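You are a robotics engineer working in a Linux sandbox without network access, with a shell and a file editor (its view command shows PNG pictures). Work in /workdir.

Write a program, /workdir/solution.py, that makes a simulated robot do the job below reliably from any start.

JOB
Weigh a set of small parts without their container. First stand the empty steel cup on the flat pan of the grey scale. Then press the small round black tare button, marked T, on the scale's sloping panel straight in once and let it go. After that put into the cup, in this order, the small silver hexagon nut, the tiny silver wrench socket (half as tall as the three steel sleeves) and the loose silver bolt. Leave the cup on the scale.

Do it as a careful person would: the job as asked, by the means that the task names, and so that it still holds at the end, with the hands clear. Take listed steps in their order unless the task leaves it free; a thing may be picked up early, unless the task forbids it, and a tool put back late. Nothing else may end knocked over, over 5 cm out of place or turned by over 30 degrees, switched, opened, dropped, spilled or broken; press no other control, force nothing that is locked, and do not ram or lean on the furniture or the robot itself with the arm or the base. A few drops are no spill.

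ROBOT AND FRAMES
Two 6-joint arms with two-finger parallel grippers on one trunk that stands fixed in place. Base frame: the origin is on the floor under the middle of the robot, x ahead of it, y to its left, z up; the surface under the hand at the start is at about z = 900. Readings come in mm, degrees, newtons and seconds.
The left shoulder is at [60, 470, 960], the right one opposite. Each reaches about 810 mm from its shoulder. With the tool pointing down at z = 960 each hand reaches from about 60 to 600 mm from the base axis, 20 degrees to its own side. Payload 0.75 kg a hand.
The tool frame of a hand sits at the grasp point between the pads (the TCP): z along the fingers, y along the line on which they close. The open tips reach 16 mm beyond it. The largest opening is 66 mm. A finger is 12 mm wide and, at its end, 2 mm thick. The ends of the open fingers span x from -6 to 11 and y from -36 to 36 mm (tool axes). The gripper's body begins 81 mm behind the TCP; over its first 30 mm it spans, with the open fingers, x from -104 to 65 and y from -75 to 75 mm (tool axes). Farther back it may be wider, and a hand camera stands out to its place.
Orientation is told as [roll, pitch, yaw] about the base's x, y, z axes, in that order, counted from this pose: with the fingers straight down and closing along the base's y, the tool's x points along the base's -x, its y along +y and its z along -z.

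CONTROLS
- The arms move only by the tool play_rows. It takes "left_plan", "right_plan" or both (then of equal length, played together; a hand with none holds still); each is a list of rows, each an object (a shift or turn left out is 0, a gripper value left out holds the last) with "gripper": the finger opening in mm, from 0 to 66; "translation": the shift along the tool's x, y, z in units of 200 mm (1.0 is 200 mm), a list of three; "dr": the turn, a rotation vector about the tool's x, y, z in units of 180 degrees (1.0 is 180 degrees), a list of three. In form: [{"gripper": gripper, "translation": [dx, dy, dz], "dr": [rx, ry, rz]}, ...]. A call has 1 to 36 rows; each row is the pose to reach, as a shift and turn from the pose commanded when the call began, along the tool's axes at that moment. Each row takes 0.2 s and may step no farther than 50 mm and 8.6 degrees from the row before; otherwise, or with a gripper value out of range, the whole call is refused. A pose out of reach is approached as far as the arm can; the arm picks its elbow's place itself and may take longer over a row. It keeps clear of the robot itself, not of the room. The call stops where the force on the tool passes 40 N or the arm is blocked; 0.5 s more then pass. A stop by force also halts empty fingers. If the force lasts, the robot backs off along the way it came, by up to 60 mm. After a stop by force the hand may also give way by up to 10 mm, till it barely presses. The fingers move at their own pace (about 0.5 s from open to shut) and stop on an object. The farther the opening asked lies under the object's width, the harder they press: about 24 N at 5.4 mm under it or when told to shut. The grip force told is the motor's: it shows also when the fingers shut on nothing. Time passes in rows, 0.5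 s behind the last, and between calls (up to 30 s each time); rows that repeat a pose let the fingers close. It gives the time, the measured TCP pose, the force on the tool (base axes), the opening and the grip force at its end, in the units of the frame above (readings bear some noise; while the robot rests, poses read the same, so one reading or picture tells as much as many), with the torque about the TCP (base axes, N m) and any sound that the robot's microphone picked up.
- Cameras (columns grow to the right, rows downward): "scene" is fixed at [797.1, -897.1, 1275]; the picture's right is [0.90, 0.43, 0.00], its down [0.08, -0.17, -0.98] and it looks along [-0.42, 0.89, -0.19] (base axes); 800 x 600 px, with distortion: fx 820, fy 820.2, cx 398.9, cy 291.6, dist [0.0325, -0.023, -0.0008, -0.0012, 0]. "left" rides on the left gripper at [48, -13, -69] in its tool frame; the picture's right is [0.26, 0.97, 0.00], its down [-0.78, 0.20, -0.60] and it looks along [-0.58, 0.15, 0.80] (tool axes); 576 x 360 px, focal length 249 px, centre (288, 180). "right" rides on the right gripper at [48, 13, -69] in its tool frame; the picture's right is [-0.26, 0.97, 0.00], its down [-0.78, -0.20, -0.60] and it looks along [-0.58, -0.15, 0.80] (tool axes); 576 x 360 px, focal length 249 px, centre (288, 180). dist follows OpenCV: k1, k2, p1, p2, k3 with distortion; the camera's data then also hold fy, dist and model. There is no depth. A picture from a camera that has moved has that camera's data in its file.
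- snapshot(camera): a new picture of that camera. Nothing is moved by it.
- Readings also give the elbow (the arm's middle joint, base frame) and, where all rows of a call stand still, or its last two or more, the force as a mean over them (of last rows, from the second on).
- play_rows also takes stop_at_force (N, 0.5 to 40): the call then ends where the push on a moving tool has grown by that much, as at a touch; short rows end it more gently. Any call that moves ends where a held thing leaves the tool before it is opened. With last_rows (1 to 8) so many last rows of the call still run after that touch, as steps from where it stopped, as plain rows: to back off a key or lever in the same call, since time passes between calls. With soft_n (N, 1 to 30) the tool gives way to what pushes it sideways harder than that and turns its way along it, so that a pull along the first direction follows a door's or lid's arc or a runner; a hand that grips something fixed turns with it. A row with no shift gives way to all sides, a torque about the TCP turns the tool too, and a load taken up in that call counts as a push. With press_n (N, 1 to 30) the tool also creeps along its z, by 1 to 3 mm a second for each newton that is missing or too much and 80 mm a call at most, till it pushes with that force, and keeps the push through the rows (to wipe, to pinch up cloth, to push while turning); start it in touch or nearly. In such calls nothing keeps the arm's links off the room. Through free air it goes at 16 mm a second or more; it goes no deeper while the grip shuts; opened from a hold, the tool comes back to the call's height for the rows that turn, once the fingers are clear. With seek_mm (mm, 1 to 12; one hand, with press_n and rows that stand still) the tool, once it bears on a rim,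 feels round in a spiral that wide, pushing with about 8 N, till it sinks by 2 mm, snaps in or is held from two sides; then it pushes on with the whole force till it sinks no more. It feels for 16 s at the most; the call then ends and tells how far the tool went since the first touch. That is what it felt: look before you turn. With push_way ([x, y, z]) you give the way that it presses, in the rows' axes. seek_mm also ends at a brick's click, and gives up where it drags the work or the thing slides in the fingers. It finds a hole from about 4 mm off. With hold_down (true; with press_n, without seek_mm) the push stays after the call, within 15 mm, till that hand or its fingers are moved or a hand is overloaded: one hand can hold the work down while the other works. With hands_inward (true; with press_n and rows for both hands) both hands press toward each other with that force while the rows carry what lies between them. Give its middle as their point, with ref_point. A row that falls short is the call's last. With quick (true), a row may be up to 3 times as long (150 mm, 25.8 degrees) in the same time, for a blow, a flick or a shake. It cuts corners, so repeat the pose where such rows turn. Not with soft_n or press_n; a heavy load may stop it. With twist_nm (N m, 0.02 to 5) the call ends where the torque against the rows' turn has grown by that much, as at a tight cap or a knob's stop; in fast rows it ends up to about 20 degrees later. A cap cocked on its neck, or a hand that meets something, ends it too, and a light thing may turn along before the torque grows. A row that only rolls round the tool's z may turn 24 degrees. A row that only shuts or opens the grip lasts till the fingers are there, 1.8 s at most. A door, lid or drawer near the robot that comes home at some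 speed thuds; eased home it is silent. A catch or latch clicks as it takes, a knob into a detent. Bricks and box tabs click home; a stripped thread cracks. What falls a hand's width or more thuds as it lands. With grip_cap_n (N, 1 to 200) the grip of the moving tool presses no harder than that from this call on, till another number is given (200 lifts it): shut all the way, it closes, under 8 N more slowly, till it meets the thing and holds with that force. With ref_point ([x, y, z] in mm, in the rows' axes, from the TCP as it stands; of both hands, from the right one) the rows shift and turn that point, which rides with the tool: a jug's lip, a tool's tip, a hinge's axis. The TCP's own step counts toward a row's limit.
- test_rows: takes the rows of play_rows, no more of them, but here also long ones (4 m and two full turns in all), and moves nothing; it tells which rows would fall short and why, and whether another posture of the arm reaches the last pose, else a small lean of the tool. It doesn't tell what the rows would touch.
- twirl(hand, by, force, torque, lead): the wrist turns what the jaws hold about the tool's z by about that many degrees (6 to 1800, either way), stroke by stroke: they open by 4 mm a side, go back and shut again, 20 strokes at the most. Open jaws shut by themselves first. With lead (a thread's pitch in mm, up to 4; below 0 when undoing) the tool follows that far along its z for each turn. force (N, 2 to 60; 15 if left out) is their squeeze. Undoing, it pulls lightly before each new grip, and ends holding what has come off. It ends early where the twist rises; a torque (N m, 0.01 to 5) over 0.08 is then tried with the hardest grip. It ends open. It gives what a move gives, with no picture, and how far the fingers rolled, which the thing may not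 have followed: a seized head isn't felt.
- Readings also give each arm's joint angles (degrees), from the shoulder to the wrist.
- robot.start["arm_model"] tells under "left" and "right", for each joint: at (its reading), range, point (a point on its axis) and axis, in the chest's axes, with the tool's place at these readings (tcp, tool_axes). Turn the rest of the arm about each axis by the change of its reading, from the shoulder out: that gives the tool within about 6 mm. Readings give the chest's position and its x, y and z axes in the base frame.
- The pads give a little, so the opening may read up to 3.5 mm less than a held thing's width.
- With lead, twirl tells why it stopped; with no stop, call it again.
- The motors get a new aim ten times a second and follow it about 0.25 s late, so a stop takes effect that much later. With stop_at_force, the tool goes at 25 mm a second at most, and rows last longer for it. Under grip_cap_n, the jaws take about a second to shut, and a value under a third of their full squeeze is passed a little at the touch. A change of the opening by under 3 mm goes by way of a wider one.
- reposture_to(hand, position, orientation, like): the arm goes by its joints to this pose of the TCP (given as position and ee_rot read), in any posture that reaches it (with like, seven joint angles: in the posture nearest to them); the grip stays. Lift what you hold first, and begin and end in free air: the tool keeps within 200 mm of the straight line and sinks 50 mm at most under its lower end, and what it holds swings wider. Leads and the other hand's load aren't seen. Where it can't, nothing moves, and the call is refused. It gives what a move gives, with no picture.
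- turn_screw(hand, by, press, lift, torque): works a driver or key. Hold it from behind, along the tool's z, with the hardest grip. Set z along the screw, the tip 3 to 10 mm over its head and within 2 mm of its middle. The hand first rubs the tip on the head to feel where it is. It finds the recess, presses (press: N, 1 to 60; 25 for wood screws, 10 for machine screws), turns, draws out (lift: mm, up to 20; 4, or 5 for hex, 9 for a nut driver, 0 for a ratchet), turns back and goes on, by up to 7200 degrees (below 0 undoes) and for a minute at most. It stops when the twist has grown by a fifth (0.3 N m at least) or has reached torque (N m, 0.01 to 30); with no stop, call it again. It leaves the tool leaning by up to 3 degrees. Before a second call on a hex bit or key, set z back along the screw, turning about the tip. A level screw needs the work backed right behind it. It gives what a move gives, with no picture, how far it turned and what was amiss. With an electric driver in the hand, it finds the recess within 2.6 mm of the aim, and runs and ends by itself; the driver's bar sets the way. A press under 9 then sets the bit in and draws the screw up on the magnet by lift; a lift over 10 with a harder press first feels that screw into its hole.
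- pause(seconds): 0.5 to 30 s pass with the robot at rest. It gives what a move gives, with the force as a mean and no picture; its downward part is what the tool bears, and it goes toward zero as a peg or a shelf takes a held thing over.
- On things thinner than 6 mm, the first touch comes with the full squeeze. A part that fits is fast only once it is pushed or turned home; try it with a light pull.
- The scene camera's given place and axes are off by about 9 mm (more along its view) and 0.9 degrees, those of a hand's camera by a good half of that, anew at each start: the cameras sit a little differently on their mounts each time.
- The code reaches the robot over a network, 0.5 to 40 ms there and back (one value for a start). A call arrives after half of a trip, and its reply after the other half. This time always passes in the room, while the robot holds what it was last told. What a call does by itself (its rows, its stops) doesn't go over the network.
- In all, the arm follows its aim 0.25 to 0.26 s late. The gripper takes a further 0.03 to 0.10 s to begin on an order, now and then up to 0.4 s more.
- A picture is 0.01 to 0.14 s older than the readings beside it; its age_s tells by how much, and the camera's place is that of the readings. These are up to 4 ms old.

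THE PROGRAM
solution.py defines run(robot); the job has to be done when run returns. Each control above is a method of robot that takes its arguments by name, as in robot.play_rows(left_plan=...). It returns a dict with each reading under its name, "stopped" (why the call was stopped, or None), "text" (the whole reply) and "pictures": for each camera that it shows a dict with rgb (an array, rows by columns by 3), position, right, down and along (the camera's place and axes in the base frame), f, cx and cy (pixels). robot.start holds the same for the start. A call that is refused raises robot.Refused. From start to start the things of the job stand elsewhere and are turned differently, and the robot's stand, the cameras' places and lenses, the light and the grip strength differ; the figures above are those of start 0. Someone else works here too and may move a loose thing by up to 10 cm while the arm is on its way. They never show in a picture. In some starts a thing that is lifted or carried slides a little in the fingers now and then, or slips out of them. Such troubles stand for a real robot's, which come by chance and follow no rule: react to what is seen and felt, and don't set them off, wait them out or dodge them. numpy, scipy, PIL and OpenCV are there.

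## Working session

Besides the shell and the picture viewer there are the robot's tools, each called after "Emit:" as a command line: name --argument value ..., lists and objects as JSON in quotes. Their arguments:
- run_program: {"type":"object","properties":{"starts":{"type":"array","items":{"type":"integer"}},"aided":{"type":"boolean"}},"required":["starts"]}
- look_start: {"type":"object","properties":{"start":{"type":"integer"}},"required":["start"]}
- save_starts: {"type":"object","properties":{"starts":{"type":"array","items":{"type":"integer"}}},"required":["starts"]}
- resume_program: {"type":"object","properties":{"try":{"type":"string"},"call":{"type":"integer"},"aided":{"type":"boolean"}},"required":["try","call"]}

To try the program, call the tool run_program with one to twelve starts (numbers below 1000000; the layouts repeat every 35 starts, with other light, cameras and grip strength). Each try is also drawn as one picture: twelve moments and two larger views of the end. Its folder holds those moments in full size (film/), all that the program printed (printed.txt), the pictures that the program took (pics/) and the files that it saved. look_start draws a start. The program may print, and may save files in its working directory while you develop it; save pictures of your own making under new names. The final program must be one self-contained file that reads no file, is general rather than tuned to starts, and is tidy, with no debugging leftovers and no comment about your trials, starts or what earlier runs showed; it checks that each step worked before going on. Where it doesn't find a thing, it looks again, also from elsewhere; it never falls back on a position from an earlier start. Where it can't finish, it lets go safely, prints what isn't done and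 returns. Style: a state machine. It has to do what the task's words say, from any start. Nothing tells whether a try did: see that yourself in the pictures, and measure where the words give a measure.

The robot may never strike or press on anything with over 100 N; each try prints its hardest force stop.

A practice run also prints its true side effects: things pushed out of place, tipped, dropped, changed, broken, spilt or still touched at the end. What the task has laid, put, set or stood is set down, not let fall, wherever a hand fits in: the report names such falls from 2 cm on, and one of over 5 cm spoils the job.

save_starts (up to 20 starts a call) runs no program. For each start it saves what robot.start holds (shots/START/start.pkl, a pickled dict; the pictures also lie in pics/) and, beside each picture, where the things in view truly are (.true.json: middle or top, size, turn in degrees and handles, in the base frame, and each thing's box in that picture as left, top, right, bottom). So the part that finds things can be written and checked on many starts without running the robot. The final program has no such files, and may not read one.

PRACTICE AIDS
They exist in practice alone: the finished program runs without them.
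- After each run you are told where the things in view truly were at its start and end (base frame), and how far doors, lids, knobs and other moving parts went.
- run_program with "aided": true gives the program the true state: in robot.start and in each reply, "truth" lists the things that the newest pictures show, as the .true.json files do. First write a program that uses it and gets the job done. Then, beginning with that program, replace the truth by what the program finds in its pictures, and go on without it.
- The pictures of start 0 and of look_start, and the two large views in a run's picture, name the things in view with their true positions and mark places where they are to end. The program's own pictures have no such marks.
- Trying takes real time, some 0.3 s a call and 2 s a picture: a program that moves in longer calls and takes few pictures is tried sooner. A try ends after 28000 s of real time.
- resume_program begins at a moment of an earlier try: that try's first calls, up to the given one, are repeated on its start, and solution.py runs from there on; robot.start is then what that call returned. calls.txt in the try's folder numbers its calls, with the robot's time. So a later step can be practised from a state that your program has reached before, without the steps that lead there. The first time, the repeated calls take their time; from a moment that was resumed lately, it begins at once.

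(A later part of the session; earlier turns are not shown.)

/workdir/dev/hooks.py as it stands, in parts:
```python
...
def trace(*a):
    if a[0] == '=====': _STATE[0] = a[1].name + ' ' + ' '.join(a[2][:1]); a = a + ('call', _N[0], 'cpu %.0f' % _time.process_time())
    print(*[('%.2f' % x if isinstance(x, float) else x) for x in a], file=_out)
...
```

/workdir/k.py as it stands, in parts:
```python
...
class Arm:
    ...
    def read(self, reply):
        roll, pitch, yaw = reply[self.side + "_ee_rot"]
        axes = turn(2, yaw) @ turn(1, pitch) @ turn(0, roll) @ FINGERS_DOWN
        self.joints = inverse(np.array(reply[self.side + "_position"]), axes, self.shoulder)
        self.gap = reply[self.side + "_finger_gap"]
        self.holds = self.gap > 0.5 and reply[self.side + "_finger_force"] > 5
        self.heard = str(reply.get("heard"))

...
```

```bash
cd /workdir && cat src/d_arm.py src/e_world.py
```

```text
# --------------------------------------------------------------------------
# Moving. A pose is [x, y, z, lean, sway, twist]: where the TCP truly is, how
# the fingers lean away from the shoulder and to the left, and their turn.
# --------------------------------------------------------------------------

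OPEN = 66.0
STICKING = np.array([0.1, 0.25, 0.45, 0.2, 0.22, 0.12])  # degrees by which friction holds each joint back
STICKING_PER_MM = np.array([0, 0.0018, 0, 0, 0, 0])  # and how that grows with the reach
SAG = 0.03  # mm that the tool sinks for each mm of reach
TRIM_GAIN = np.array([0.65, 0.65, 0.65, 0.3, 0.3, 0.3])


class Setback(Exception):
    """A step did not work."""


class Arm:
    """One arm, with what is learnt about its joints' zero offsets and its camera's mount."""

    def __init__(self, robot, side):
        self.robot, self.side = robot, side
        start = robot.start
        self.shoulder = np.add(start["chest position"], start["arm_model"][side]["point"][1])
        self.offsets = np.zeros(6)
        self.read(start)
        self.start_afresh()
        hand = np.sign(self.shoulder[1])
        self.told_mount = np.array([47.8, -12.7 * hand, -69.85]), turn(2, 90 - 14.85 * hand) @ turn(0, -36.64)
        self.mount = fit_mount(start["pictures"][side], self.told_mount, OPEN)

    def read(self, reply):
        roll, pitch, yaw = reply[self.side + "_ee_rot"]
        axes = turn(2, yaw) @ turn(1, pitch) @ turn(0, roll) @ FINGERS_DOWN
        self.joints = inverse(np.array(reply[self.side + "_position"]), axes, self.shoulder)
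        self.gap = reply[self.side + "_finger_gap"]
        self.holds = self.gap > 0.5 and reply[self.side + "_finger_force"] > 5
        self.heard = str(reply.get("heard"))
        self.reply = reply  # DEV

    def start_afresh(self):
        """Take the measured joints for the goal, the trimmed course to it, and the motors' aim."""
        self.wanted = self.course = self.aim = self.joints
        self.slack, self.trim = np.zeros((2, 6))

    def outward(self, places):
        return bearing(places[..., :2] - self.shoulder[:2])

    def axes(self, poses):
        lean, sway, twist = np.moveaxis(poses[..., 3:], -1, 0)
        return turn(2, self.outward(poses)) @ turn(1, -lean) @ turn(0, sway) @ turn(2, twist) @ FINGERS_DOWN

    def pose_of(self, places, axes):
        turns = Rotation.from_matrix(turn(2, -self.outward(places)) @ axes @ FINGERS_DOWN)
        return np.concatenate([places, turns.as_euler("YXZ", degrees=True) * [-1, 1, 1]], axis=-1)

    def joints_for(self, poses):
        return inverse(poses[..., :3], self.axes(poses), self.shoulder) - self.offsets

    @property
    def pose(self):
        return self.pose_of(*forward(self.joints + self.offsets, self.shoulder))

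    @property
    def goal(self):
        return self.pose_of(*forward(self.wanted + self.offsets, self.shoulder))

    def backed(self, poses, distance, rise=0.0):
        """The poses drawn back along the fingers, and raised."""
        axes = self.axes(poses)
        return self.pose_of(poses[..., :3] - distance * axes[..., 2] + [0, 0, rise], axes)

    def overreach(self, poses):
        """The level shift by which each pose lies beyond the arm's reach."""
        wrist = poses[..., :3] - HAND * self.axes(poses)[..., 2] - self.shoulder
        excess = length(wrist[..., :2]) - np.sqrt(WRIST_REACH**2 - wrist[..., 2]**2)
        return np.maximum(excess, 0)[..., None] * unit(wrist[..., :2])

    def drawn_in(self, poses):
        return np.concatenate([poses[..., :2] - self.overreach(poses), poses[..., 2:]], axis=-1)

    def reaches(self, poses):
        """Whether the poses are in reach, with the wrist away from its limits and from being straight."""
        turns = np.c_[self.joints_for(poses)[:, 3:] - [0, 70, 0], poses[:, 5]]
        return (length(self.overreach(poses)) == 0) & (np.abs(turns) < [70, 50, 168, 168]).all(axis=1)

    def path(self, stations, pace):
        """Poses along straight lines from the last goal through the stations."""
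        poses, last = [], self.goal
        for station in stations:
            change = station - last
            swing = abs(wrap(self.outward(station) - self.outward(last)) + change[5]) + length(change[3:5])
            count = int(np.ceil(max(length(change[:3]) / pace, swing / 6.0, 1)))
            poses += list(np.linspace(last, station, count + 1)[1:])
            last = station
        return self.drawn_in(np.array(poses))

    def play(self, aims):
        origin, frame = forward(self.aim, self.shoulder)
        rows = [{"translation": ((place - origin) @ frame / 200).tolist(),
                 "dr": (Rotation.from_matrix(frame.T @ axes).as_rotvec() / np.pi).tolist()}
                for place, axes in zip(*forward(np.array(aims), self.shoulder))]
        try:
            reply = self.robot.play_rows(**{self.side + "_plan": rows})
        except self.robot.Refused:
            self.start_afresh()
            raise
        self.read(reply)
        self.aim = aims[-1]
        trace_call(self, reply)  # DEV
        if reply["stopped"] or "out of reach" in reply["text"]:
            self.start_afresh()
            raise Setback(reply["stopped"] or "the arm falls short of its aim")

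    def move(self, *stations, pace=25.0):
        """Go through the stations, aiming past the joints' friction and the arm's sag."""
        poses, aims = self.path(stations, pace), []
        for pose in poses:
            reach = length(pose[:2] - self.shoulder[:2])
            course = np.clip(self.joints_for(pose + self.trim + [0, 0, SAG * (reach - 270), 0, 0, 0]), *JOINT_RANGE)
            slack = np.clip(self.slack + (course - self.course) / 0.08, -1, 1)
            lead = slack * (STICKING + STICKING_PER_MM * reach)
            if np.abs(slack - self.slack) @ STICKING > 0.3:
                aims.append(self.course + lead)
            aims.append(course + lead)
            self.course, self.slack = course, slack
        aims.append(aims[-1])
        for first in range(0, len(aims), 36):
            self.play(aims[first:first + 36])
        self.wanted = self.joints_for(poses[-1])
        trace_move(self, poses, self.reply)  # DEV

    def travel(self, pose, height):
        """Go up to a height that clears everything, across, and down to the pose."""
        here, there = self.goal, pose.copy()
        here[2], there[2] = max(here[2], height), max(there[2], height)
        self.move(self.drawn_in(here), self.drawn_in(there), pose)

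    def correct(self):
        self.trim = self.trim + np.clip(self.goal - self.pose, -6, 6) * TRIM_GAIN

    def close_in(self, *stations):
        """Stop at each station, in free air, and trim the aim by what the tool has missed it."""
        for station in stations:
            self.move(station, pace=8)
            self.correct()

    def arrive(self, pose):
        """Creep to the pose, and once more if the tool stays off it. Gives how far it ends above it."""
        self.move(pose, pace=4)
        if length(self.pose[:3] - pose[:3]) > 4:
            self.correct()
            self.move(pose)
        return self.pose[2] - pose[2]

    def grip(self, gap):
        """Open or shut the fingers. A stop by force halts them, so the order is then given again."""
        for _ in range(3):
            reply = self.robot.play_rows(**{self.side + "_plan": [{"gripper": float(min(gap, OPEN))}]})
            self.read(reply)
            trace_call(self, reply)  # DEV
            trace("grip", gap, "->", self.gap, self.reply[self.side + "_finger_force"], "err", self.pose - self.goal)  # DEV
            if not reply["stopped"]:
                return
            self.start_afresh()


class Look:
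    """A picture from an arm's camera, with the joint readings at which it was taken."""

    def __init__(self, arm):
        reply = arm.robot.snapshot(camera=arm.side)
        self.arm, self.picture = arm, reply["pictures"][arm.side]
        axes = np.transpose([self.picture[name] for name in ("right", "down", "along")]) @ arm.told_mount[1].T
        self.joints = inverse(self.picture["position"] - axes @ arm.told_mount[0], axes, arm.shoulder)
        self.free = free_pixels(self.picture, arm.mount, arm.gap)
        trace_look(self, reply)  # DEV

    def view(self):
        """The picture as seen from where the camera is now known to have been."""
        place, axes = forward(self.joints + self.arm.offsets, self.arm.shoulder)
        return View(self.picture, place + axes @ self.arm.mount[0], axes @ self.arm.mount[1], self.free)


# --------------------------------------------------------------------------
# What is where. Each sighting also helps to calibrate the arm that made it.
# --------------------------------------------------------------------------

BENCH_Z, PAN_Z = 900.0, 1005.0

# Rectangles (middle, half size) of the scale, counted from its button: x to its back, y to its left.
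SCALE_BODY = np.array([[126.0, 60], [164, 160]])
SCALE_PAN = np.array([[166.0, 60], [112, 158]])
SCALE_COLUMN = np.array([[305.0, 60], [25, 110]])
BENCH_EDGE_X, DISPLAY_X, DISPLAY_Z = -96.0, 294.0, 1282.0
SAME_TEXT = 0.97
CHART = np.arange(-800.0, 800, 2)  # the cells of the bench's chart, along x and y

FAINT_MATCH, WEAK_MATCH, FAIR_MATCH = 0.22, 0.4, 0.55
LIKELY, SURE = 0.15, 0.3  # evidence, summed over looks from what their matches have above a weak one
USUAL_OFFSETS = np.array([1.0, 0.6, 0.6, 2.5, 2.5, 2.5])

Fit = namedtuple("Fit", "shape look spot match")
Sighting = namedtuple("Sighting", "mark arm joints ray")


def outside(points, rectangle):
    """How far each point lies outside a rectangle."""
    return (np.abs(points[..., :2] - rectangle[0]) - rectangle[1]).max(axis=-1)


class Mark:
    """A thing, for as long as it rests at one spot."""

    def __init__(self, shape, spot):
        self.shape, self.spot = shape, np.array(spot, float)
        self.level = self.spot[2] - shape.height
        self.trusted = False  # it was missed in one look, but others showed it still in its place

    def clearance(self, points):
        local = (points - self.spot[:3]) @ turn(2, self.spot[3])
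        if self.shape is BOLT:
            beside = outside(local, [[0, 0], [BOLT.radius, 9]])
        else:
            beside = length(local[..., :2]) - self.shape.radius
        return np.maximum(beside, points[..., 2] - self.level - max(self.shape.height, 18))


def candidates(view, shape, level, wanted):
    """[(spot, match)], best first, for a thing on that level. The pan may glare."""
    outlines = (BOLT, BOLT_IN_GLARE) if shape is BOLT and level == PAN_Z else (shape,)
    found = [fit for outline in outlines for fit in view.search(outline, level + shape.height, wanted)]
    return sorted(found, key=lambda fit: -fit[1])


def grouped(fits, spread=6.0):
    """[(evidence, fits)], best first, for the places at which fits from different looks agree."""
    fits, groups = sorted(fits, key=lambda fit: fit.match), []
    while fits:
        near = [fit.shape is fits[-1].shape and length(fit.spot[:3] - fits[-1].spot[:3]) < spread for fit in fits]
        best = {fit.look: fit for fit, close in zip(fits, near) if close}
        group = sorted(best.values(), key=lambda fit: -fit.match)
        groups.append((length([fit.match - WEAK_MATCH for fit in group]), group))
        fits = [fit for fit, close in zip(fits, near) if not close]
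    return sorted(groups, key=lambda group: -group[0])


class World:
    def __init__(self, arms):
        self.arms, self.survey, self.sightings = arms, [], []
        self.marks, self.last_seen, self.sleeves = {}, {}, []
        self.misses = []  # marks at which the fingers have failed
        self.scale = self.clutter = None

    def in_scale(self, points):
        return (points - self.scale[:3]) @ turn(2, self.scale[3])

    def from_scale(self, x, y, z):
        return np.r_[(self.scale[:3] + turn(2, self.scale[3]) @ [x, y, 0])[:2], z]

    def scale_clearance(self, points):
        local = self.in_scale(points)
        over = np.maximum(local @ BUTTON.tilt[:, 2], points[..., 2] - PAN_Z)
        return np.minimum(np.maximum(outside(local, SCALE_BODY), over), outside(local, SCALE_COLUMN))

    def spacing(self, points, but):
        """How far each point is from the scale and from all things but the one named."""
        others = self.sleeves + [mark for name, mark in self.marks.items() if name not in (but, "button")]
        return np.min([self.scale_clearance(points)] + [mark.clearance(points) for mark in others], axis=0)

    def clearance(self, points, but):
        return np.minimum(self.spacing(points, but), points[..., 2] - BENCH_Z)

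    def may_rest(self, places, level, eye):
        """Whether a thing on that level could be at each place and be seen there."""
        if self.scale is None:
            return places[:, 0] > 200
        local = self.in_scale(places)
        if level == PAN_Z:
            return outside(local, SCALE_PAN) < -6
        sight = places + (eye - places) * (PAN_Z - 5 - places[:, 2:]) / (eye[2] - places[:, 2:])
        return (local[:, 0] > BENCH_EDGE_X - 20) & (outside(local, SCALE_BODY) > 0) & (self.scale_clearance(sight) > 0)

    def cluttered(self, points):
        cells = np.searchsorted(CHART[:-1], points)
        return (self.clutter[cells[..., 0], cells[..., 1]] > 0) & (points[..., 2] < BENCH_Z + 40)

    def fits(self, shape, looks, level=BENCH_Z, wanted=lambda places: True):
        """Where each look may show the shape on that level."""
        fits = []
        for look in looks:
            view = look.view()
            found = candidates(view, shape, level, lambda at: self.may_rest(at, level, view.eye) & wanted(at))
            fits += [Fit(shape, look, spot, match) for spot, match in found if match > WEAK_MATCH]
        return fits

    def strays(self, name, look, level, around, radius):
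        """Fits for a lost thing near a place. Amid clutter its outline counts for less, a tipped one for nothing."""
        def near(places):
            return (length(places[:, :2] - around) < radius) & (self.spacing(places, name) > 1)

        def failures(fit):
            return sum(mark.shape is fit.shape and mark.clearance(fit.spot[:3]) < 1 for mark in self.misses)

        fits = [fit._replace(match=fit.match - 0.15 * self.cluttered(fit.spot[:3]))
                for fit in self.fits(UPRIGHT[name], [look], level, near)]
        if name in TIPPED:
            fits += self.fits(TIPPED[name], [look], level, lambda places: near(places) & ~self.cluttered(places))
        return [fit for fit in fits if fit.match > WEAK_MATCH and failures(fit) < 3]

    def identify(self, fits, needed=LIKELY, spread=6.0):
        """Mark the thing where its fits agree best, if that gives the evidence needed."""
        groups = grouped(fits, spread)
        trace_groups(groups)  # DEV
        if not groups or groups[0][0] < needed:
            return False
        best = groups[0][1]
        self.marks[best[0].shape.name] = mark = Mark(best[0].shape, best[0].spot)
        for fit in best:
            if fit.match > FAIR_MATCH:
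                self.note(mark, fit.look, fit.spot)
        return True

    def track(self, name, look, radius):
        """Whether a marked thing shows within a radius of its mark. A fair match also corrects the mark."""
        mark = self.marks[name]
        found = candidates(look.view(), mark.shape, mark.level, lambda places: length(places - mark.spot[:3]) < radius)
        trace_fit(mark, look, found)  # DEV
        if not found or found[0][1] < FAIR_MATCH:
            return any(match > FAINT_MATCH and length(spot[:2] - mark.spot[:2]) < 3 for spot, match in found)
        spot = found[0][0]
        if length(spot[:2] - mark.spot[:2]) > 5:
            self.marks[name] = mark = Mark(mark.shape, spot)
        mark.spot[3] = spot[3]
        self.note(mark, look, spot)
        self.adjust()
        return True

    def lose(self, name, place=None):
        """The thing's place is no longer known; it is to be sought round its mark or the given place."""
        mark = self.marks.pop(name)
        self.last_seen[name] = (mark.spot if place is None else place)[:2]

    def nudge(self, name):
        """The thing may have been touched, so that its next sightings need not agree with the earlier ones."""
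        self.marks[name] = Mark(self.marks[name].shape, self.marks[name].spot)

    def cup_stands_on_pan(self):
        cup = self.marks["cup"]
        return cup.shape is CUP and cup.level == PAN_Z and outside(self.in_scale(cup.spot[:3]), SCALE_PAN) < -35

    def note(self, mark, look, spot):
        place, axes = forward(look.joints + look.arm.offsets, look.arm.shoulder)
        ray = unit((spot[:3] - place) @ axes - look.arm.mount[0])
        self.sightings.append(Sighting(mark, look.arm, look.joints, ray))

    def adjust(self):
        """Solve for the joint offsets and the marks' places that best explain all sightings."""
        marks = list(dict.fromkeys(seen.mark for seen in self.sightings))
        if not marks:
            return
        which, arm, joints, rays, shoulders, eyes, doubt = map(np.array, zip(*[
            (marks.index(seen.mark), self.arms.index(seen.arm), seen.joints, seen.ray, seen.arm.shoulder,
             seen.arm.mount[0], 3.0 if seen.mark.shape.lying else 1.0) for seen in self.sightings]))
        spots = np.array([mark.spot for mark in marks])

        def misses(values):
            offsets, places = values[:12].reshape(2, 6), np.c_[values[12:].reshape(-1, 2), spots[:, 2]]
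            place, axes = forward(joints + offsets[arm], shoulders)
            sight = np.einsum("nij,ni->nj", axes, places[which] - place) - eyes
            miss = (unit(sight) - rays) / (doubt * (0.3 / length(sight) + 0.002))[:, None]
            self._miss = length(miss)  # DEV
            softened = miss / (1 + length(miss)[:, None]**2 / 2)**0.3
            return np.r_[softened.ravel(), (offsets / USUAL_OFFSETS).ravel()]

        values = least_squares(misses, np.r_[self.arms[0].offsets, self.arms[1].offsets, spots[:, :2].ravel()]).x
        self.arms[0].offsets, self.arms[1].offsets = values[:6], values[6:12]
        for mark, place in zip(marks, values[12:].reshape(-1, 2)):
            mark.spot[:2] = place
        trace("adjust", values[:6], values[6:12], "n", len(which), "miss", np.percentile(self._miss, [50, 90, 100]), self._miss[-1:])  # DEV

    def place_scale(self, looks):
        """Turn the scale about its button till the pan's edges fit the looks."""
        button = self.marks["button"].spot
        corners = np.c_[SCALE_PAN[0] + SCALE_PAN[1] * [[1, 1], [-1, 1], [-1, -1], [1, -1]], [PAN_Z - 3 - button[2]] * 4]
        pan = Shape("pan", [strokes(corners, 30)], PAN_Z - BENCH_Z)
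        spots = button + grid([0], [0], [0], np.arange(-15, 15, 0.25))
        self.scale = spots[np.argmax(sum(np.maximum(look.view().match(pan, spots, 1.5), 0) for look in looks))]
        trace("scale", self.scale, button)  # DEV

    def chart_clutter(self):
        """Chart where the bench is not bare, leaving out the marked things."""
        cells = grid(CHART, CHART, [BENCH_Z + 4])
        bare = np.any([look.view().shows_plain(cells) for look in self.survey]
                      + [mark.clearance(cells) < 15 for mark in self.marks.values()], axis=0)
        chart = cv2.morphologyEx(np.uint8(~bare).reshape(len(CHART), -1), cv2.MORPH_OPEN, np.ones((2, 2)))
        self.clutter = cv2.morphologyEx(chart, cv2.MORPH_CLOSE, np.ones((17, 17)))

    def map_out(self, looks):
        """Calibrate the arms on the plainest things, then mark the scale and all else that the looks show."""
        self.survey, self.sightings = self.survey + looks, []
        for shape in (CUP, NUT, SOCKET, BUTTON):
            self.identify(self.fits(shape, self.survey), SURE, spread=60.0)
        self.adjust()
        self.marks, self.sightings = {}, []
        if not self.identify(self.fits(BUTTON, self.survey)):
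            raise Setback("the scale's button is not to be seen")
        self.place_scale(self.survey)
        for shape in (CUP, NUT, SOCKET, BOLT):
            self.identify(self.fits(shape, self.survey))
        groups = grouped(self.fits(SLEEVE, self.survey))
        trace_groups(groups)  # DEV
        self.sleeves = [Mark(SLEEVE, fits[0].spot) for evidence, fits in groups if evidence > LIKELY]
        self.adjust()
        self.chart_clutter()

    def display(self, look):
        """The glowing text of the scale's display, seen straight on at 2 pixels a mm."""
        across, up = np.meshgrid(np.arange(55, -55, -0.5), np.arange(22, -22, -0.5))
        middle = self.from_scale(DISPLAY_X, SCALE_COLUMN[0, 1], DISPLAY_Z)
        points = middle + across[..., None] * turn(2, self.scale[3])[:, 1] + up[..., None] * UP
        green = sample(look.picture["rgb"], look.view().project(points))[..., 1].astype(np.float32)
        glow = np.maximum(green - 0.4 * green.max(), 0)
        trace_display(look, glow)  # DEV
        if not 0.02 < np.mean(glow > 0) < 0.45:
            raise Setback("the scale's display cannot be read")
        return cv2.GaussianBlur(glow, (0, 0), 1.5)


def likeness(text, other, margin=12):
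    """How well (up to 1) two pictures of the display agree."""
    trace("same_text", float(cv2.matchTemplate(text, other[margin:-margin, margin:-margin], cv2.TM_CCOEFF_NORMED).max()) * 100)  # DEV
    return cv2.matchTemplate(text, other[margin:-margin, margin:-margin], cv2.TM_CCOEFF_NORMED).max()
```

```bash
cd /workdir && cat src/f_plan.py; cat au.py; ls runs | tail -30
```

```text
# --------------------------------------------------------------------------
# Planning: the hand's poses for taking, carrying and letting go.
# --------------------------------------------------------------------------

FINGERTIP = np.array([3.0, 0, 16])  # midway between the fingers' ends, in the tool's frame
FAR_LOOK, NEAR_LOOK = 80.0, 36.0
CUP_MOUTH, CUP_PINCH, CUP_FLARE, CUP_FLOOR = 33.0, 32.6, 7.5, 4.0

# width: of the thing where it is pinched. opening: of the fingers as they come.
# pinch: how far that place lies from the mark along the thing's axis. depth: how far the fingertips pass it.
# step: between the ways to pinch it, round its axis. release: height of the pinch over the cup's floor when let go.
# rings: its bulk, as (distance from the mark along the axis, radius).
Grip = namedtuple("Grip", "width opening pinch depth step release rings")
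GRIPS = {CUP: Grip(4.0, 28.0, -12.0, 11.0, 15, None, [(0, 35.4), (-50, 28.5)]),
         NUT: Grip(17.0, 36.0, -4.0, 5.0, 60, 18.0, [(0, 9.8), (-8, 9.8)]),
         TIPPED_NUT: Grip(8.0, 30.0, -8.5, 6.0, 180, 19.0, [(0, 6), (-8.5, 10), (-17, 6)]),
         SOCKET: Grip(18.0, 38.0, -12.0, 5.0, 15, 26.0, [(0, 9), (-28, 9)]),
         TIPPED_SOCKET: Grip(18.0, 38.0, 0.0, 7.0, 7.5, 24.0, [(14, 9), (-14, 9)]),
         BOLT: Grip(10.0, 28.0, 3.0, 8.0, 7.5, 29.0, [(-29, 5), (22, 9.8), (29, 9.8)])}
BOLT_RAKE = 28.0  # a bolt held this aslant goes into the cup end first
PLACE_IN_CUP = {"nut": -10.0, "socket": 13.0, "bolt": -3.0}  # from its middle, along one diameter

Plan = namedtuple("Plan", "cost arm pose")
NO_PLAN = Plan(np.inf, None, None)


class Load:
    """A held thing: its mark and its axes in the tool's frame."""

    def __init__(self, mark, arm):
        pose = arm.pose
        self.name, self.grip, self.attempts = mark.shape.name, GRIPS[mark.shape], 0
        self.axes = arm.axes(pose).T @ mark.shape.axes(mark.spot[3])
        self.mark = (mark.spot[:3] - pose[:3]) @ arm.axes(pose)
        if self.name != "cup":
            self.mark[1] -= self.pinch[1]
        trace("load", self.pinch, self.axes[:, 2])  # DEV

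    @property
    def pinch(self):
        return self.mark + self.grip.pinch * self.axes[:, 2]

    @property
    def points(self):
        return self.mark + np.vstack([polygon(radius, 10, z) for z, radius in self.grip.rings]) @ self.axes.T


def hand_points(gap):
    """Points on the fingers, and on the rail, the cameras and the wrist, in the tool's frame."""
    fingers = np.vstack([finger_edges(gap, side, [-1, 12, 25, 40, 60]).reshape(-1, 3) for side in (-1, 1)])
    body = np.vstack([knuckle(gap, -1), knuckle(gap, 1), grid([-30, 30], [-75, -40, 0, 40, 75], [-81]),
                      grid([40, 70], [-27, 0, 27], [-62]), grid([70], [-27, 27], [-95]),
                      grid([-104, -70], [-21, 21], [-96]), grid([-125], [-21, 21], [-125]),
                      polygon(40, 6, -150), polygon(40, 6, -215)])
    return fingers, body


def carried(points, poses, axes):
    """Points of the tool's frame, in the base frame at each pose."""
    return poses[..., None, :3] + points @ transposed(axes)


def crowding(world, arm, poses, gap, mark):
    """A cost for how near the hand comes to anything but the marked thing and the level that it rests on."""
    fingers, body = (carried(points, poses, arm.axes(poses)) for points in hand_points(gap))
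    fingers[..., 2] = np.maximum(fingers[..., 2], mark.level + 12)
    fingers, body = (world.clearance(points, mark.shape.name).min(axis=1) for points in (fingers, body))
    return 0.6 * np.maximum(12 - np.minimum(fingers, body - 6), 0)**2


def cheapest(world, arm, poses, costs, mark):
    """The plan for the pose that costs least, counting its lean and the room on the way to it."""
    usable = arm.reaches(poses) & arm.reaches(arm.backed(poses, NEAR_LOOK))
    if not usable.any():
        return NO_PLAN
    poses, opening = poses[usable], GRIPS[mark.shape].opening
    tips = carried(FINGERTIP + grid([0], [-opening / 2, opening / 2], [0]), poses, arm.axes(poses))
    costs = costs[usable] + length(poses[:, 3:5])**2 / 50 + 20 * world.cluttered(tips).sum(axis=1)
    for back, gap in ((0, opening), (NEAR_LOOK, opening), (FAR_LOOK, OPEN)):
        costs = costs + crowding(world, arm, arm.drawn_in(arm.backed(poses, back)), gap, mark)
    return Plan(costs.min(), arm, poses[costs.argmin()])


def plan_grasp(world, arm, mark, habit=None):
    """The best way for this arm to pinch the thing; one like the pose `habit` is favoured."""
    grip, own, is_cup = GRIPS[mark.shape], mark.shape.axes(mark.spot[3]), mark.shape is CUP
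    slants = (-CUP_FLARE, CUP_FLARE) if is_cup else (-7, 0, 7) if grip.step >= 60 else (0,)
    pitches = range(-54, 55, 3) if is_cup else range(-144, 145, 3)
    around, slant, pitch = grid(np.arange(0, 360, grip.step), slants, pitches).T
    axes = own @ turn(2, around) @ turn(0, slant) @ turn(1, pitch) @ FINGERS_DOWN
    places = mark.spot[:3] + grip.pinch * own[:, 2] - axes @ (FINGERTIP - grip.depth * UP)
    if is_cup:
        places -= CUP_PINCH * np.sign(slant)[:, None] * (own @ turn(2, around))[..., 1]
    tips = carried(FINGERTIP + grid([-5, 5], [-grip.width / 2 - 2, grip.width / 2 + 2], [0]), places, axes)
    places[:, 2] += np.maximum(mark.level - 1 - tips[..., 2].min(axis=1), 0)

    unevenness = np.abs(axes[:, 2, 1])
    steepness = (axes @ unit(arm.mount[0] - NEAR_LOOK * UP))[:, 2]
    costs = 40 * unevenness + 100 * np.maximum(0.75 - steepness, 0)
    if mark.shape is BOLT:
        rake = np.abs(pitch) - 90
        costs += 1.3 * np.maximum(BOLT_RAKE - np.abs(rake), 0) + 4 * (rake > 0)
    sound = (axes[:, 2, 2] < -0.57) & (unevenness < 0.3) & (steepness > 0.55)
    if not sound.any():
        return NO_PLAN
    poses, costs = arm.pose_of(places[sound], axes[sound]), costs[sound]
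    if habit is not None:
        costs += np.minimum(0.3 * length(poses[:, 3:] - habit[3:]), 10)
    return cheapest(world, arm, poses, costs, mark)


def plan_setting(world, arm, load, spots, costs):
    """The best way to set the load down upright at one of the spots."""
    shape = UPRIGHT[load.name]
    axes = shape.axes(spots[:, 3]) @ load.axes.T
    poses = arm.pose_of(spots[:, :3] - axes @ load.mark, axes)
    return cheapest(world, arm, poses, costs + 0.1 * length(poses[:, 3:] - arm.goal[3:]), Mark(shape, spots[0]))


def plan_carry(world, arm, load, stations):
    """Poses through the stations, no higher than the hand and its load need to pass over everything."""
    poses = arm.path(stations, 12.0)
    points = np.vstack([*hand_points(arm.gap), load.points])
    for _ in range(40):
        bulk = carried(points, poses, arm.axes(poses))
        low = (world.clearance(bulk, load.name) < 16) | (bulk[..., 2] < BENCH_Z + 32)
        poses[low.any(axis=1), 2] += 5
        poses = arm.drawn_in(poses)
    rows = np.arange(len(poses))
    poses[:, 2] = (poses[:, 2] - 20 * np.maximum(np.abs(rows[:, None] - rows) - 1, 0)).max(axis=1)
    return [arm.backed(arm.goal, 0, max(poses[0, 2] - arm.goal[2], 0)), *poses, stations[-1]]


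def plan_release(world, arm, load):
    """The pose low in the cup that leaves the most room round the fingers and the part.

    Nut and socket go to opposite sides, and the bolt crosswise between them. Each new attempt turns this plan.
    """
    cup, grip = world.marks["cup"], load.grip
    away, aside = turn(2, arm.outward(cup.spot) + np.array([0, 60 + 100 * load.attempts]))[:, :2, 0]
    poses = grid(*cup.spot[:2, None], [cup.level + CUP_FLOOR + grip.release],
                 range(-10, 41, 5), range(-30, 31, 10), range(-160, 161, 20))
    poses[:, :3] -= arm.axes(poses) @ load.pinch
    poses = poses[arm.reaches(poses) & arm.reaches(poses + np.r_[10 * away, 60, 0, 0, 0])]
    if not len(poses):
        raise Setback("the cup is out of reach")
    poses = (poses[:, None] + grid(range(-8, 15, 2), range(-8, 9, 2), *[[0]] * 4)).reshape(-1, 6)
    axes = arm.axes(poses)
    fingers = np.vstack([finger_edges(grip.width + 5, side, range(0, 51, 5))[1::2].reshape(-1, 3) for side in (-1, 1)])
    fingers, part = (carried(points, poses, axes) - cup.spot[:3] for points in (fingers, load.points))

    def from_wall(points):
        return CUP_MOUTH + np.tan(np.radians(CUP_FLARE)) * np.minimum(points[..., 2], 0) - length(points[..., :2])

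    room = np.minimum(np.maximum(from_wall(fingers), fingers[..., 2]).min(axis=1), from_wall(part).min(axis=1))
    costs = 0.02 * length(poses[:, 3:5]) + 0.002 * np.abs(poses[:, 5] - arm.goal[5]) - np.minimum(room, 5)
    costs += 0.4 * np.abs(part.mean(axis=1)[:, :2] @ aside - PLACE_IN_CUP[load.name])
    if load.name == "bolt":
        costs += 5 * np.maximum(np.abs(unit((axes @ load.axes[:, 2])[:, :2]) @ aside), 0.4)
    trace("release", poses[costs.argmin()], "room", room[costs.argmin()], "part", part[costs.argmin()].mean(axis=0), (axes[costs.argmin()] @ load.axes)[:, 2])  # DEV
    return poses[costs.argmin()]
from lk import *
import re
ims=[];labs=[]
runs=[]
for a in sys.argv[1:]:
    runs+=[a] if ':' in a else sorted([a+':'+d.split('start')[1] for d in glob.glob('runs/%03d_start*'%int(a))],key=lambda r:int(r.split(':')[1]))
for run in runs:
    tr=open(rdir(run)+'/trace.txt').read(); L=looks(run)
    sv=tr.split('===== State.CHOOSE')[0].split('\nscale')[-1]
    ev=' '.join('%s %s'%(n[0],'/'.join(re.findall(r'(?:^groups \w+|\|) (\d\.\d\d)',l)[:2])) for n in ('cup','nut','socket','bolt') for l in re.findall(r'^groups %s.*'%n,sv,re.M)[-1:])
    fit=' '.join('%s %s'%(n[:2],min(re.findall(r'^fit %s was \[.*?\] \[.*?\] (\d\.\d\d)'%n,tr,re.M),default='-')) for n in ('cup','button','nut','socket','bolt'))
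    st={}; out=[]; cup=[]
    for i,l in enumerate(L):
        for n,t in l.truth.items(): st[n]=t
        if l.tag.startswith('FILL') and 'steel cup' in st: cup.append(st['steel cup']['centre'])
        if l.tag.startswith('FILL') and l.gap>60 and L[i-1].gap<25:
            n=l.tag.split()[1]; a,b=L[i-1].truth.get(n),l.truth.get(n)
            out.append('%s %s>%s'%(n[0],a and int(a['centre'][2]-1000),b and int(b['centre'][2]-1000))); last=l
    end=''
    if 'steel cup' in st:
        c=np.array(st['steel cup']['centre']); end=' '.join('%s r%d z%d t%s'%(n[0],length((st[n]['centre']-c)[:2]),st[n]['centre'][2]-1000,st[n].get('tilt')) for n in ('nut','socket','bolt') if n in st)+' cupshift %d'%(length(np.array(cup)-cup[0]).max() if cup else -1)
    room=re.findall(r'room (\S+)',tr)
    same=[float(x) for x in re.findall(r'same_text (\S+)',tr)]
    ta=re.search(r'State.TARE.*?State.CHECK',tr,re.S); ck=re.search(r'click\n.*?err (\[.*?\]) F (\[.*?\])',tr)
    print(run,'| ev',ev,'| fit',fit,'| fall',*out,'| end',end,'| room',*[r[:-1] for r in room],'| disp %.1f/%.1f'%(max([s for s in same if s<97.5],default=0),min([s for s in same if s>=97.5],default=0)),'| clicks',tr.count('click'),'dz',ck and ck.group(1)[1:-1].split()[2],'| setbacks',tr.count('\nSetback'))
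    if out:
        v=last.view(); m=re.search(r'look %d .*?fit cup was \[(.*?)\]'%last.index,tr,re.S); J=crop(v,CUP,np.array(m.group(1).split(),float),260,False)[30:-30,30:-30]
        w=World([]); w.scale=np.array(re.findall(r'^scale \[(.*?)\]',tr,re.M)[-1].split(),float)
        D=np.uint8(w.display([l for l in L if l.tag.startswith('CHECK')][-1]))[10:-10,10:-10]
        ims.append(np.vstack([J,np.dstack([D]*3)])); labs.append(run)
mont(ims,'/tmp/a.png',6,1.0,labs)
015_start34
015_start40
015_start42
017_start100
017_start112
017_start113
017_start114
017_start118
017_start119
017_start38
017_start42
018_start41
018_start45
018_start54
018_start64
019_start49
019_start64
019_start68
020_start210
020_start211
020_start212
020_start214
020_start216
020_start219
020_start221
020_start222
020_start225
020_start226
020_start227
020_start228
```

```bash
cd /workdir && ls shots | head -50 | tr '\n' ' '; ls shots/1; ls shots/1/pics; ls runs/020_start228 runs/020_start228/film; cat runs/020_start228/printed.txt; python3 - <<'E'
import glob,json,re
d={}
for f in glob.glob('runs/*/trace.txt'):
    s=int(f.split('start')[1].split('/')[0])
    m=re.findall(r'^scale \[(.*?)\]',open(f).read(),re.M)
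    if m: d[s%35]=(s,m[-1])
for k in sorted(d): print(k,d[k])
E
```

```text
0 1 10 100 101 102 103 104 105 106 107 108 109 11 110 111 112 113 114 115 116 117 118 119 12 13 14 15 16 17 18 19 2 20 21 22 23 24 25 26 27 28 29 3 30 31 32 33 34 35 pics
start.pkl
000_left.json
000_left.png
000_left.true.json
000_right.json
000_right.png
000_right.true.json
000_scene.json
000_scene.png
000_scene.true.json
runs/020_start228:
calls.txt
film
film.png
fits.png
looks.pkl
moves.pkl
pics
printed.txt
solution.py
trace.txt

runs/020_start228/film:
00_0s.png
01_17s.png
02_31s.png
03_54s.png
04_100s.png
05_124s.png
06_138s.png
07_166s.png
08_198s.png
09_238s.png
10_278s.png
11_314s.png
0 (210, '346.4 239.4 966.   -0.3')
1 (1, '341.4 240.4 966.    0.4')
2 (212, '346.3 340.9 966.   -0.4')
3 (3, '395.8 292.7 966.   -0.2')
4 (4, '393.5 290.7 966.   -3.4')
5 (40, '350.  338.2 966.   -0.6')
6 (216, '400.6 288.  966.   -0.4')
7 (112, '344.1 339.6 966.   -0.3')
8 (113, '345.  237.7 966.    0.3')
9 (9, '339.  242.9 966.    0.7')
10 (45, '401.5 284.3 966.   -1.3')
11 (11, '399.2 285.9 966.   -1.1')
12 (222, '350.6 237.6 966.    0.5')
13 (118, '403.1 188.4 966.   -0.2')
14 (14, '342.1 336.1 966.   -0.5')
15 (225, '345.1 334.7 966.   -0.9')
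16 (16, '340.2 340.7 966.    0.2')
17 (17, '341.9 241.9 966.    0.5')
18 (18, '340.5 340.5 966.    0.8')
19 (19, '387.7 292.  966.    0. ')
20 (20, '343.8 341.1 966.   -0.3')
21 (21, '399.  294.2 966.   -0.2')
22 (22, '396.1 395.7 966.    0.4')
23 (23, '349.2 336.9 966.   -0.6')
24 (24, '338.1 239.4 966.   -0.1')
25 (25, '442.3 338.2 966.   -0.2')
26 (26, '348.7 334.8 966.   -1.2')
27 (27, '448.1 337.6 966.   -0.4')
28 (28, '339.3 337.6 966.   -0.7')
29 (64, '346.2 436.3 966.   -0.7')
30 (30, '397.6 287.1 966.   -0.3')
31 (31, '343.7 243.9 966.    0.8')
32 (32, '352.6 242.2 966.    0.2')
33 (33, '341.1 344.4 966.    0.6')
34 (34, '390.7 291.6 966.    0.3')
```

Emit:
run_program --starts '[258,270,272,263,267,274,248,250]' --aided true

```text
start 258: the program ran to its end; ended at 353 s after 173 calls; force stops 0; side effects: none; picture: runs/021_start258/film.png
truly, at the start (base frame, mm): steel cup middle [527.0, 23.0, 925.0], turned -121.0 degrees; parts scale pan top [560.0, 250.0, 1005.0], turned -90.0 degrees; parts scale tare button middle [396.0, 190.0, 964.0], slid to -0.0 (shut 0.0, open 2.0); nut middle [426.0, 5.0, 904.0], turned -76.0 degrees; socket middle [324.0, -33.0, 914.0], turned -116.0 degrees; bolt middle [444.0, -53.0, 909.0], turned -102.0 degrees; parts scale middle [540.0, 250.0, 1110.0], turned -90.0 degrees; vee block middle [610.0, -425.0, 922.0], turned -2.0 degrees; steel sleeve middle [600.0, -330.0, 927.0], turned -90.0 degrees; vee block middle [625.0, -580.0, 944.0], turned -86.0 degrees; steel sleeve middle [605.0, -270.0, 927.0], turned -70.0 degrees; hand brush middle [389.0, 550.0, 939.0], turned 0.0 degrees
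truly, at the end (base frame, mm): steel cup middle [516.0, 252.0, 1030.0], turned -96.0 degrees; parts scale pan top [560.0, 250.0, 1005.0], turned -90.0 degrees; parts scale tare button middle [396.0, 190.0, 964.0], slid to -0.0 (shut 0.0, open 2.0); hand brush middle [389.0, 550.0, 939.0], turned 0.0 degrees; parts scale middle [540.0, 250.0, 1110.0], turned -90.0 degrees; vee block middle [610.0, -425.0, 922.0], turned -2.0 degrees; steel sleeve middle [600.0, -330.0, 927.0], turned -90.0 degrees; wire wheel deburrer plug middle [650.0, 587.0, 985.0], turned 0.0 degrees; vee block middle [625.0, -580.0, 944.0], turned -86.0 degrees; steel sleeve middle [605.0, -270.0, 927.0], turned -70.0 degrees
truly, parts that move: parts scale tare button slides from 0 (shut) to 2 (open) mm: -0 at the start, -0 to 2 on the way, -0 at the end; press ram slides from 0 (shut) to 40 (open) mm: 0 at the start, 0 to 0 on the way, 0 at the end; left bench drawer slides from 0 (shut) to 360 (open) mm: 0 at the start, 0 to 0 on the way, 0 at the end; ink pad lid turns from 0 (shut) to 175 (open) degrees: -0 at the start, -0 to -0 on the way, -0 at the end; deburrer power button slides from 0 (shut) to 4 (open) mm: -0 at the start, -0 to -0 on the way, -0 at the end
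approach: the cup is not where it was

start 270: the program ran to its end; ended at 349 s after 178 calls; force stops 0; side effects: none; picture: runs/021_start270/film.png
truly, at the start (base frame, mm): steel cup middle [539.0, 41.0, 925.0], turned -101.0 degrees; parts scale pan top [610.0, 400.0, 1005.0], turned -90.0 degrees; parts scale tare button middle [446.0, 340.0, 964.0], slid to -0.0 (shut 0.0, open 2.0); nut middle [404.0, 24.0, 904.0], turned 6.0 degrees; socket middle [439.0, 90.0, 914.0], turned 94.0 degrees; bolt middle [460.0, 14.0, 909.0], turned -74.0 degrees; parts scale middle [590.0, 400.0, 1110.0], turned -90.0 degrees; vee block middle [675.0, -430.0, 944.0], turned -86.0 degrees
truly, at the end (base frame, mm): steel cup middle [574.0, 402.0, 1030.0], turned -63.0 degrees; parts scale pan top [610.0, 400.0, 1005.0], turned -90.0 degrees; parts scale tare button middle [446.0, 340.0, 964.0], slid to -0.0 (shut 0.0, open 2.0); hand brush middle [439.0, 700.0, 939.0], turned 0.0 degrees; parts scale middle [590.0, 400.0, 1110.0], turned -90.0 degrees; vee block middle [675.0, -430.0, 944.0], turned -86.0 degrees
truly, parts that move: parts scale tare button slides from 0 (shut) to 2 (open) mm: -0 at the start, -0 to 2 on the way, -0 at the end; left bench drawer slides from 0 (shut) to 360 (open) mm: 0 at the start, 0 to 0 on the way, 0 at the end; ink pad lid turns from 0 (shut) to 175 (open) degrees: -0 at the start, -0 to -0 on the way, -0 at the end; deburrer power button slides from 0 (shut) to 4 (open) mm: -0 at the start, -0 to -0 on the way, -0 at the end; wire wheel turns from 0 (shut) to 360 (open) degrees: 0 at the start, 0 to 0 on the way, 0 at the end
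approach: the socket is not where it was

start 272: the program ran to its end; ended at 360 s after 185 calls; force stops 0; side effects: none; picture: runs/021_start272/film.png
truly, at the start (base frame, mm): steel cup middle [545.0, 155.0, 925.0], turned 113.0 degrees; parts scale pan top [610.0, 400.0, 1005.0], turned -90.0 degrees; parts scale tare button middle [446.0, 340.0, 964.0], slid to -0.0 (shut 0.0, open 2.0); nut middle [407.0, 81.0, 904.0], turned 107.0 degrees; socket middle [394.0, 25.0, 914.0], turned 94.0 degrees; bolt middle [494.0, 9.0, 909.0], turned -125.0 degrees; parts scale middle [590.0, 400.0, 1110.0], turned -90.0 degrees; vee block middle [675.0, -430.0, 944.0], turned -86.0 degrees
truly, at the end (base frame, mm): steel cup middle [567.0, 401.0, 1030.0], turned 140.0 degrees; parts scale pan top [610.0, 400.0, 1005.0], turned -90.0 degrees; parts scale tare button middle [446.0, 340.0, 964.0], slid to -0.0 (shut 0.0, open 2.0); hand brush middle [439.0, 700.0, 939.0], turned 0.0 degrees; parts scale middle [590.0, 400.0, 1110.0], turned -90.0 degrees; vee block middle [675.0, -430.0, 944.0], turned -86.0 degrees
truly, parts that move: parts scale tare button slides from 0 (shut) to 2 (open) mm: -0 at the start, -0 to 2 on the way, -0 at the end; left bench drawer slides from 0 (shut) to 360 (open) mm: 0 at the start, 0 to 0 on the way, 0 at the end; ink pad lid turns from 0 (shut) to 175 (open) degrees: -0 at the start, -0 to -0 on the way, -0 at the end; deburrer power button slides from 0 (shut) to 4 (open) mm: -0 at the start, -0 to -0 on the way, -0 at the end; wire wheel turns from 0 (shut) to 360 (open) degrees: 0 at the start, 0 to 0 on the way, 0 at the end
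relay: stopped in row 15 (right hand): the held thing left the tool; the commanded pose is now the measured one

start 263: the program ran to its end; ended at 315 s after 164 calls; force stops 0; side effects: none; picture: runs/021_start263/film.png
truly, at the start (base frame, mm): steel cup middle [565.0, 149.0, 925.0], turned -163.0 degrees; parts scale pan top [510.0, 400.0, 1005.0], turned -90.0 degrees; parts scale tare button middle [346.0, 340.0, 964.0], slid to -0.0 (shut 0.0, open 2.0); nut middle [381.0, 130.0, 904.0], turned -56.0 degrees; socket middle [394.0, 39.0, 914.0], turned -177.0 degrees; bolt middle [456.0, 8.0, 909.0], turned 91.0 degrees; parts scale middle [490.0, 400.0, 1110.0], turned -90.0 degrees; vee block middle [575.0, -430.0, 944.0], turned -86.0 degrees; setup block middle [565.0, -675.0, 934.0], turned 2.0 degrees; vee block middle [560.0, -275.0, 922.0], turned -2.0 degrees; steel sleeve middle [550.0, -180.0, 927.0], turned -90.0 degrees
truly, at the end (base frame, mm): steel cup middle [475.0, 407.0, 1030.0], turned -133.0 degrees; parts scale pan top [510.0, 400.0, 1005.0], turned -90.0 degrees; parts scale tare button middle [346.0, 340.0, 964.0], slid to -0.0 (shut 0.0, open 2.0); parts scale middle [490.0, 400.0, 1110.0], turned -90.0 degrees; hand brush middle [339.0, 700.0, 939.0], turned 0.0 degrees; vee block middle [575.0, -430.0, 944.0], turned -86.0 degrees; setup block middle [565.0, -675.0, 934.0], turned 2.0 degrees; vee block middle [560.0, -275.0, 922.0], turned -2.0 degrees; wire wheel deburrer plug middle [600.0, 737.0, 985.0], turned 0.0 degrees; steel sleeve middle [550.0, -180.0, 927.0], turned -90.0 degrees
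truly, parts that move: parts scale tare button slides from 0 (shut) to 2 (open) mm: -0 at the start, -0 to 2.1 on the way, -0 at the end; ink pad lid turns from 0 (shut) to 175 (open) degrees: -0 at the start, -0 to -0 on the way, -0 at the end

start 267: the program ran to its end; ended at 324 s after 166 calls; force stops 0; side effects: none; picture: runs/021_start267/film.png
truly, at the start (base frame, mm): steel cup middle [516.0, 190.0, 925.0], turned -8.0 degrees; parts scale pan top [560.0, 450.0, 1005.0], turned -90.0 degrees; parts scale tare button middle [396.0, 390.0, 964.0], slid to -0.0 (shut 0.0, open 2.0); nut middle [505.0, 260.0, 904.0], turned 3.0 degrees; socket middle [402.0, 85.0, 914.0], turned 12.0 degrees; bolt middle [503.0, 23.0, 909.0], turned -159.0 degrees; parts scale middle [540.0, 450.0, 1110.0], turned -90.0 degrees; vee block middle [625.0, -380.0, 944.0], turned -86.0 degrees; setup block middle [615.0, -625.0, 934.0], turned 2.0 degrees
truly, at the end (base frame, mm): steel cup middle [522.0, 449.0, 1030.0], turned 22.0 degrees; parts scale pan top [560.0, 450.0, 1005.0], turned -90.0 degrees; parts scale tare button middle [396.0, 390.0, 964.0], slid to -0.0 (shut 0.0, open 2.0); nut middle [513.0, 437.0, 1013.0], turned -43.0 degrees; socket middle [534.0, 462.0, 1023.0], turned 22.0 degrees; bolt middle [522.0, 446.0, 1029.0], turned -21.0 degrees; parts scale middle [540.0, 450.0, 1110.0], turned -90.0 degrees; hand brush middle [389.0, 750.0, 939.0], turned 0.0 degrees; vee block middle [625.0, -380.0, 944.0], turned -86.0 degrees; setup block middle [615.0, -625.0, 934.0], turned 2.0 degrees; right bench drawer middle [494.0, -369.0, 754.0], slid to 0.0 (shut 0.0, open 360.0); vee block middle [610.0, -225.0, 922.0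], turned -2.0 degrees
truly, parts that move: parts scale tare button slides from 0 (shut) to 2 (open) mm: -0 at the start, -0 to 2 on the way, -0 at the end; left bench drawer slides from 0 (shut) to 360 (open) mm: 0 at the start, 0 to 0 on the way, 0 at the end; ink pad lid turns from 0 (shut) to 175 (open) degrees: -0 at the start, -0 to -0 on the way, -0 at the end; deburrer power button slides from 0 (shut) to 4 (open) mm: -0 at the start, -0 to -0 on the way, -0 at the end; wire wheel turns from 0 (shut) to 360 (open) degrees: 0 at the start, 0 to 0 on the way, 0 at the end; right bench drawer slides from 0 (shut) to 360 (open) mm: 0 at the start, 0 to 0 on the way, 0 at the end

start 274: the program ran to its end; ended at 323 s after 163 calls; force stops 0; side effects: none; picture: runs/021_start274/film.png
truly, at the start (base frame, mm): steel cup middle [538.0, 274.0, 925.0], turned -45.0 degrees; parts scale pan top [510.0, 500.0, 1005.0], turned -90.0 degrees; parts scale tare button middle [346.0, 440.0, 964.0], slid to -0.0 (shut 0.0, open 2.0); nut middle [305.0, 236.0, 904.0], turned -173.0 degrees; socket middle [390.0, 307.0, 914.0], turned 45.0 degrees; bolt middle [484.0, 31.0, 909.0], turned -93.0 degrees; parts scale middle [490.0, 500.0, 1110.0], turned -90.0 degrees; setup block middle [565.0, -575.0, 934.0], turned 2.0 degrees; vee block middle [575.0, -330.0, 944.0], turned -86.0 degrees; angle plate middle [585.0, -670.0, 957.0], turned -95.0 degrees; oil brush middle [620.0, 170.0, 907.0], turned 0.0 degrees
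truly, at the end (base frame, mm): steel cup middle [472.0, 503.0, 1030.0], turned -17.0 degrees; parts scale pan top [510.0, 500.0, 1005.0], turned -90.0 degrees; parts scale tare button middle [346.0, 440.0, 964.0], slid to -0.0 (shut 0.0, open 2.0); parts scale middle [490.0, 500.0, 1110.0], turned -90.0 degrees; setup block middle [565.0, -575.0, 934.0], turned 2.0 degrees; vee block middle [575.0, -330.0, 944.0], turned -86.0 degrees; hand brush middle [339.0, 800.0, 939.0], turned 0.0 degrees; angle plate middle [585.0, -670.0, 957.0], turned -95.0 degrees; vee block middle [560.0, -175.0, 922.0], turned -2.0 degrees
truly, parts that move: parts scale tare button slides from 0 (shut) to 2 (open) mm: -0 at the start, -0 to 2.1 on the way, -0 at the end; right bench drawer slides from 0 (shut) to 360 (open) mm: 0 at the start, 0 to 0 on the way, 0 at the end; ink pad lid turns from 0 (shut) to 175 (open) degrees: -0 at the start, -0 to -0 on the way, -0 at the end; wire wheel turns from 0 (shut) to 360 (open) degrees: 0 at the start, 0 to 0 on the way, 0 at the end

start 248: the program ran to its end; ended at 367 s after 191 calls; force stops 0; side effects: none; picture: runs/021_start248/film.png
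truly, at the start (base frame, mm): steel cup middle [508.0, 104.0, 925.0], turned 10.0 degrees; parts scale pan top [560.0, 350.0, 1005.0], turned -90.0 degrees; parts scale tare button middle [396.0, 290.0, 964.0], slid to -0.0 (shut 0.0, open 2.0); nut middle [441.0, 51.0, 904.0], turned 18.0 degrees; socket middle [475.0, -78.0, 914.0], turned 96.0 degrees; bolt middle [410.0, -77.0, 909.0], turned -171.0 degrees; parts scale middle [540.0, 350.0, 1110.0], turned -90.0 degrees; vee block middle [625.0, -480.0, 944.0], turned -86.0 degrees; vee block middle [610.0, -325.0, 922.0], turned -2.0 degrees; steel sleeve middle [600.0, -230.0, 927.0], turned -90.0 degrees; right bench drawer middle [494.0, -469.0, 754.0], slid to 0.0 (shut 0.0, open 360.0)
truly, at the end (base frame, mm): steel cup middle [517.0, 351.0, 1030.0], turned 41.0 degrees; parts scale pan top [560.0, 350.0, 1005.0], turned -90.0 degrees; parts scale tare button middle [396.0, 290.0, 964.0], slid to -0.0 (shut 0.0, open 2.0); hand brush middle [389.0, 650.0, 939.0], turned 0.0 degrees; parts scale middle [540.0, 350.0, 1110.0], turned -90.0 degrees; vee block middle [625.0, -480.0, 944.0], turned -86.0 degrees; vee block middle [610.0, -325.0, 922.0], turned -2.0 degrees; wire wheel deburrer plug middle [650.0, 687.0, 985.0], turned 0.0 degrees; steel sleeve middle [600.0, -230.0, 927.0], turned -90.0 degrees; right bench drawer middle [494.0, -469.0, 754.0], slid to 0.0 (shut 0.0, open 360.0)
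truly, parts that move: parts scale tare button slides from 0 (shut) to 2 (open) mm: -0 at the start, -0 to 2 on the way, -0 at the end; right bench drawer slides from 0 (shut) to 360 (open) mm: 0 at the start, 0 to 0 on the way, 0 at the end; left bench drawer slides from 0 (shut) to 360 (open) mm: 0 at the start, 0 to 0 on the way, 0 at the end; ink pad lid turns from 0 (shut) to 175 (open) degrees: -0 at the start, -0 to -0 on the way, -0 at the end; deburrer power button slides from 0 (shut) to 4 (open) mm: -0 at the start, -0 to -0 on the way, -0 at the end

start 250: the program ran to its end; ended at 358 s after 185 calls; force stops 0; side effects: none; picture: runs/021_start250/film.png
truly, at the start (base frame, mm): steel cup middle [597.0, 150.0, 925.0], turned -180.0 degrees; parts scale pan top [510.0, 400.0, 1005.0], turned -90.0 degrees; parts scale tare button middle [346.0, 340.0, 964.0], slid to -0.0 (shut 0.0, open 2.0); nut middle [370.0, 200.0, 904.0], turned 38.0 degrees; socket middle [291.0, 87.0, 914.0], turned -2.0 degrees; bolt middle [350.0, 72.0, 909.0], turned 44.0 degrees; parts scale middle [490.0, 400.0, 1110.0], turned -90.0 degrees; vee block middle [575.0, -430.0, 944.0], turned -86.0 degrees; vee block middle [560.0, -275.0, 922.0], turned -2.0 degrees; setup block middle [565.0, -675.0, 934.0], turned 2.0 degrees; steel sleeve middle [550.0, -180.0, 927.0], turned -90.0 degrees
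truly, at the end (base frame, mm): steel cup middle [472.0, 398.0, 1030.0], turned -158.0 degrees; parts scale pan top [510.0, 400.0, 1005.0], turned -90.0 degrees; parts scale tare button middle [346.0, 340.0, 964.0], slid to -0.0 (shut 0.0, open 2.0); parts scale middle [490.0, 400.0, 1110.0], turned -90.0 degrees; hand brush middle [339.0, 700.0, 939.0], turned 0.0 degrees; vee block middle [575.0, -430.0, 944.0], turned -86.0 degrees; vee block middle [560.0, -275.0, 922.0], turned -2.0 degrees; setup block middle [565.0, -675.0, 934.0], turned 2.0 degrees; wire wheel deburrer plug middle [600.0, 737.0, 985.0], turned 0.0 degrees; steel sleeve middle [550.0, -180.0, 927.0], turned -90.0 degrees
truly, parts that move: parts scale tare button slides from 0 (shut) to 2 (open) mm: -0 at the start, -0 to 2 on the way, -0 at the end; ink pad lid turns from 0 (shut) to 175 (open) degrees: -0 at the start, -0 to -0 on the way, -0 at the end; left bench drawer slides from 0 (shut) to 360 (open) mm: 0 at the start, 0 to 0 on the way, 0 at the end
approach: the socket is not where it was
```

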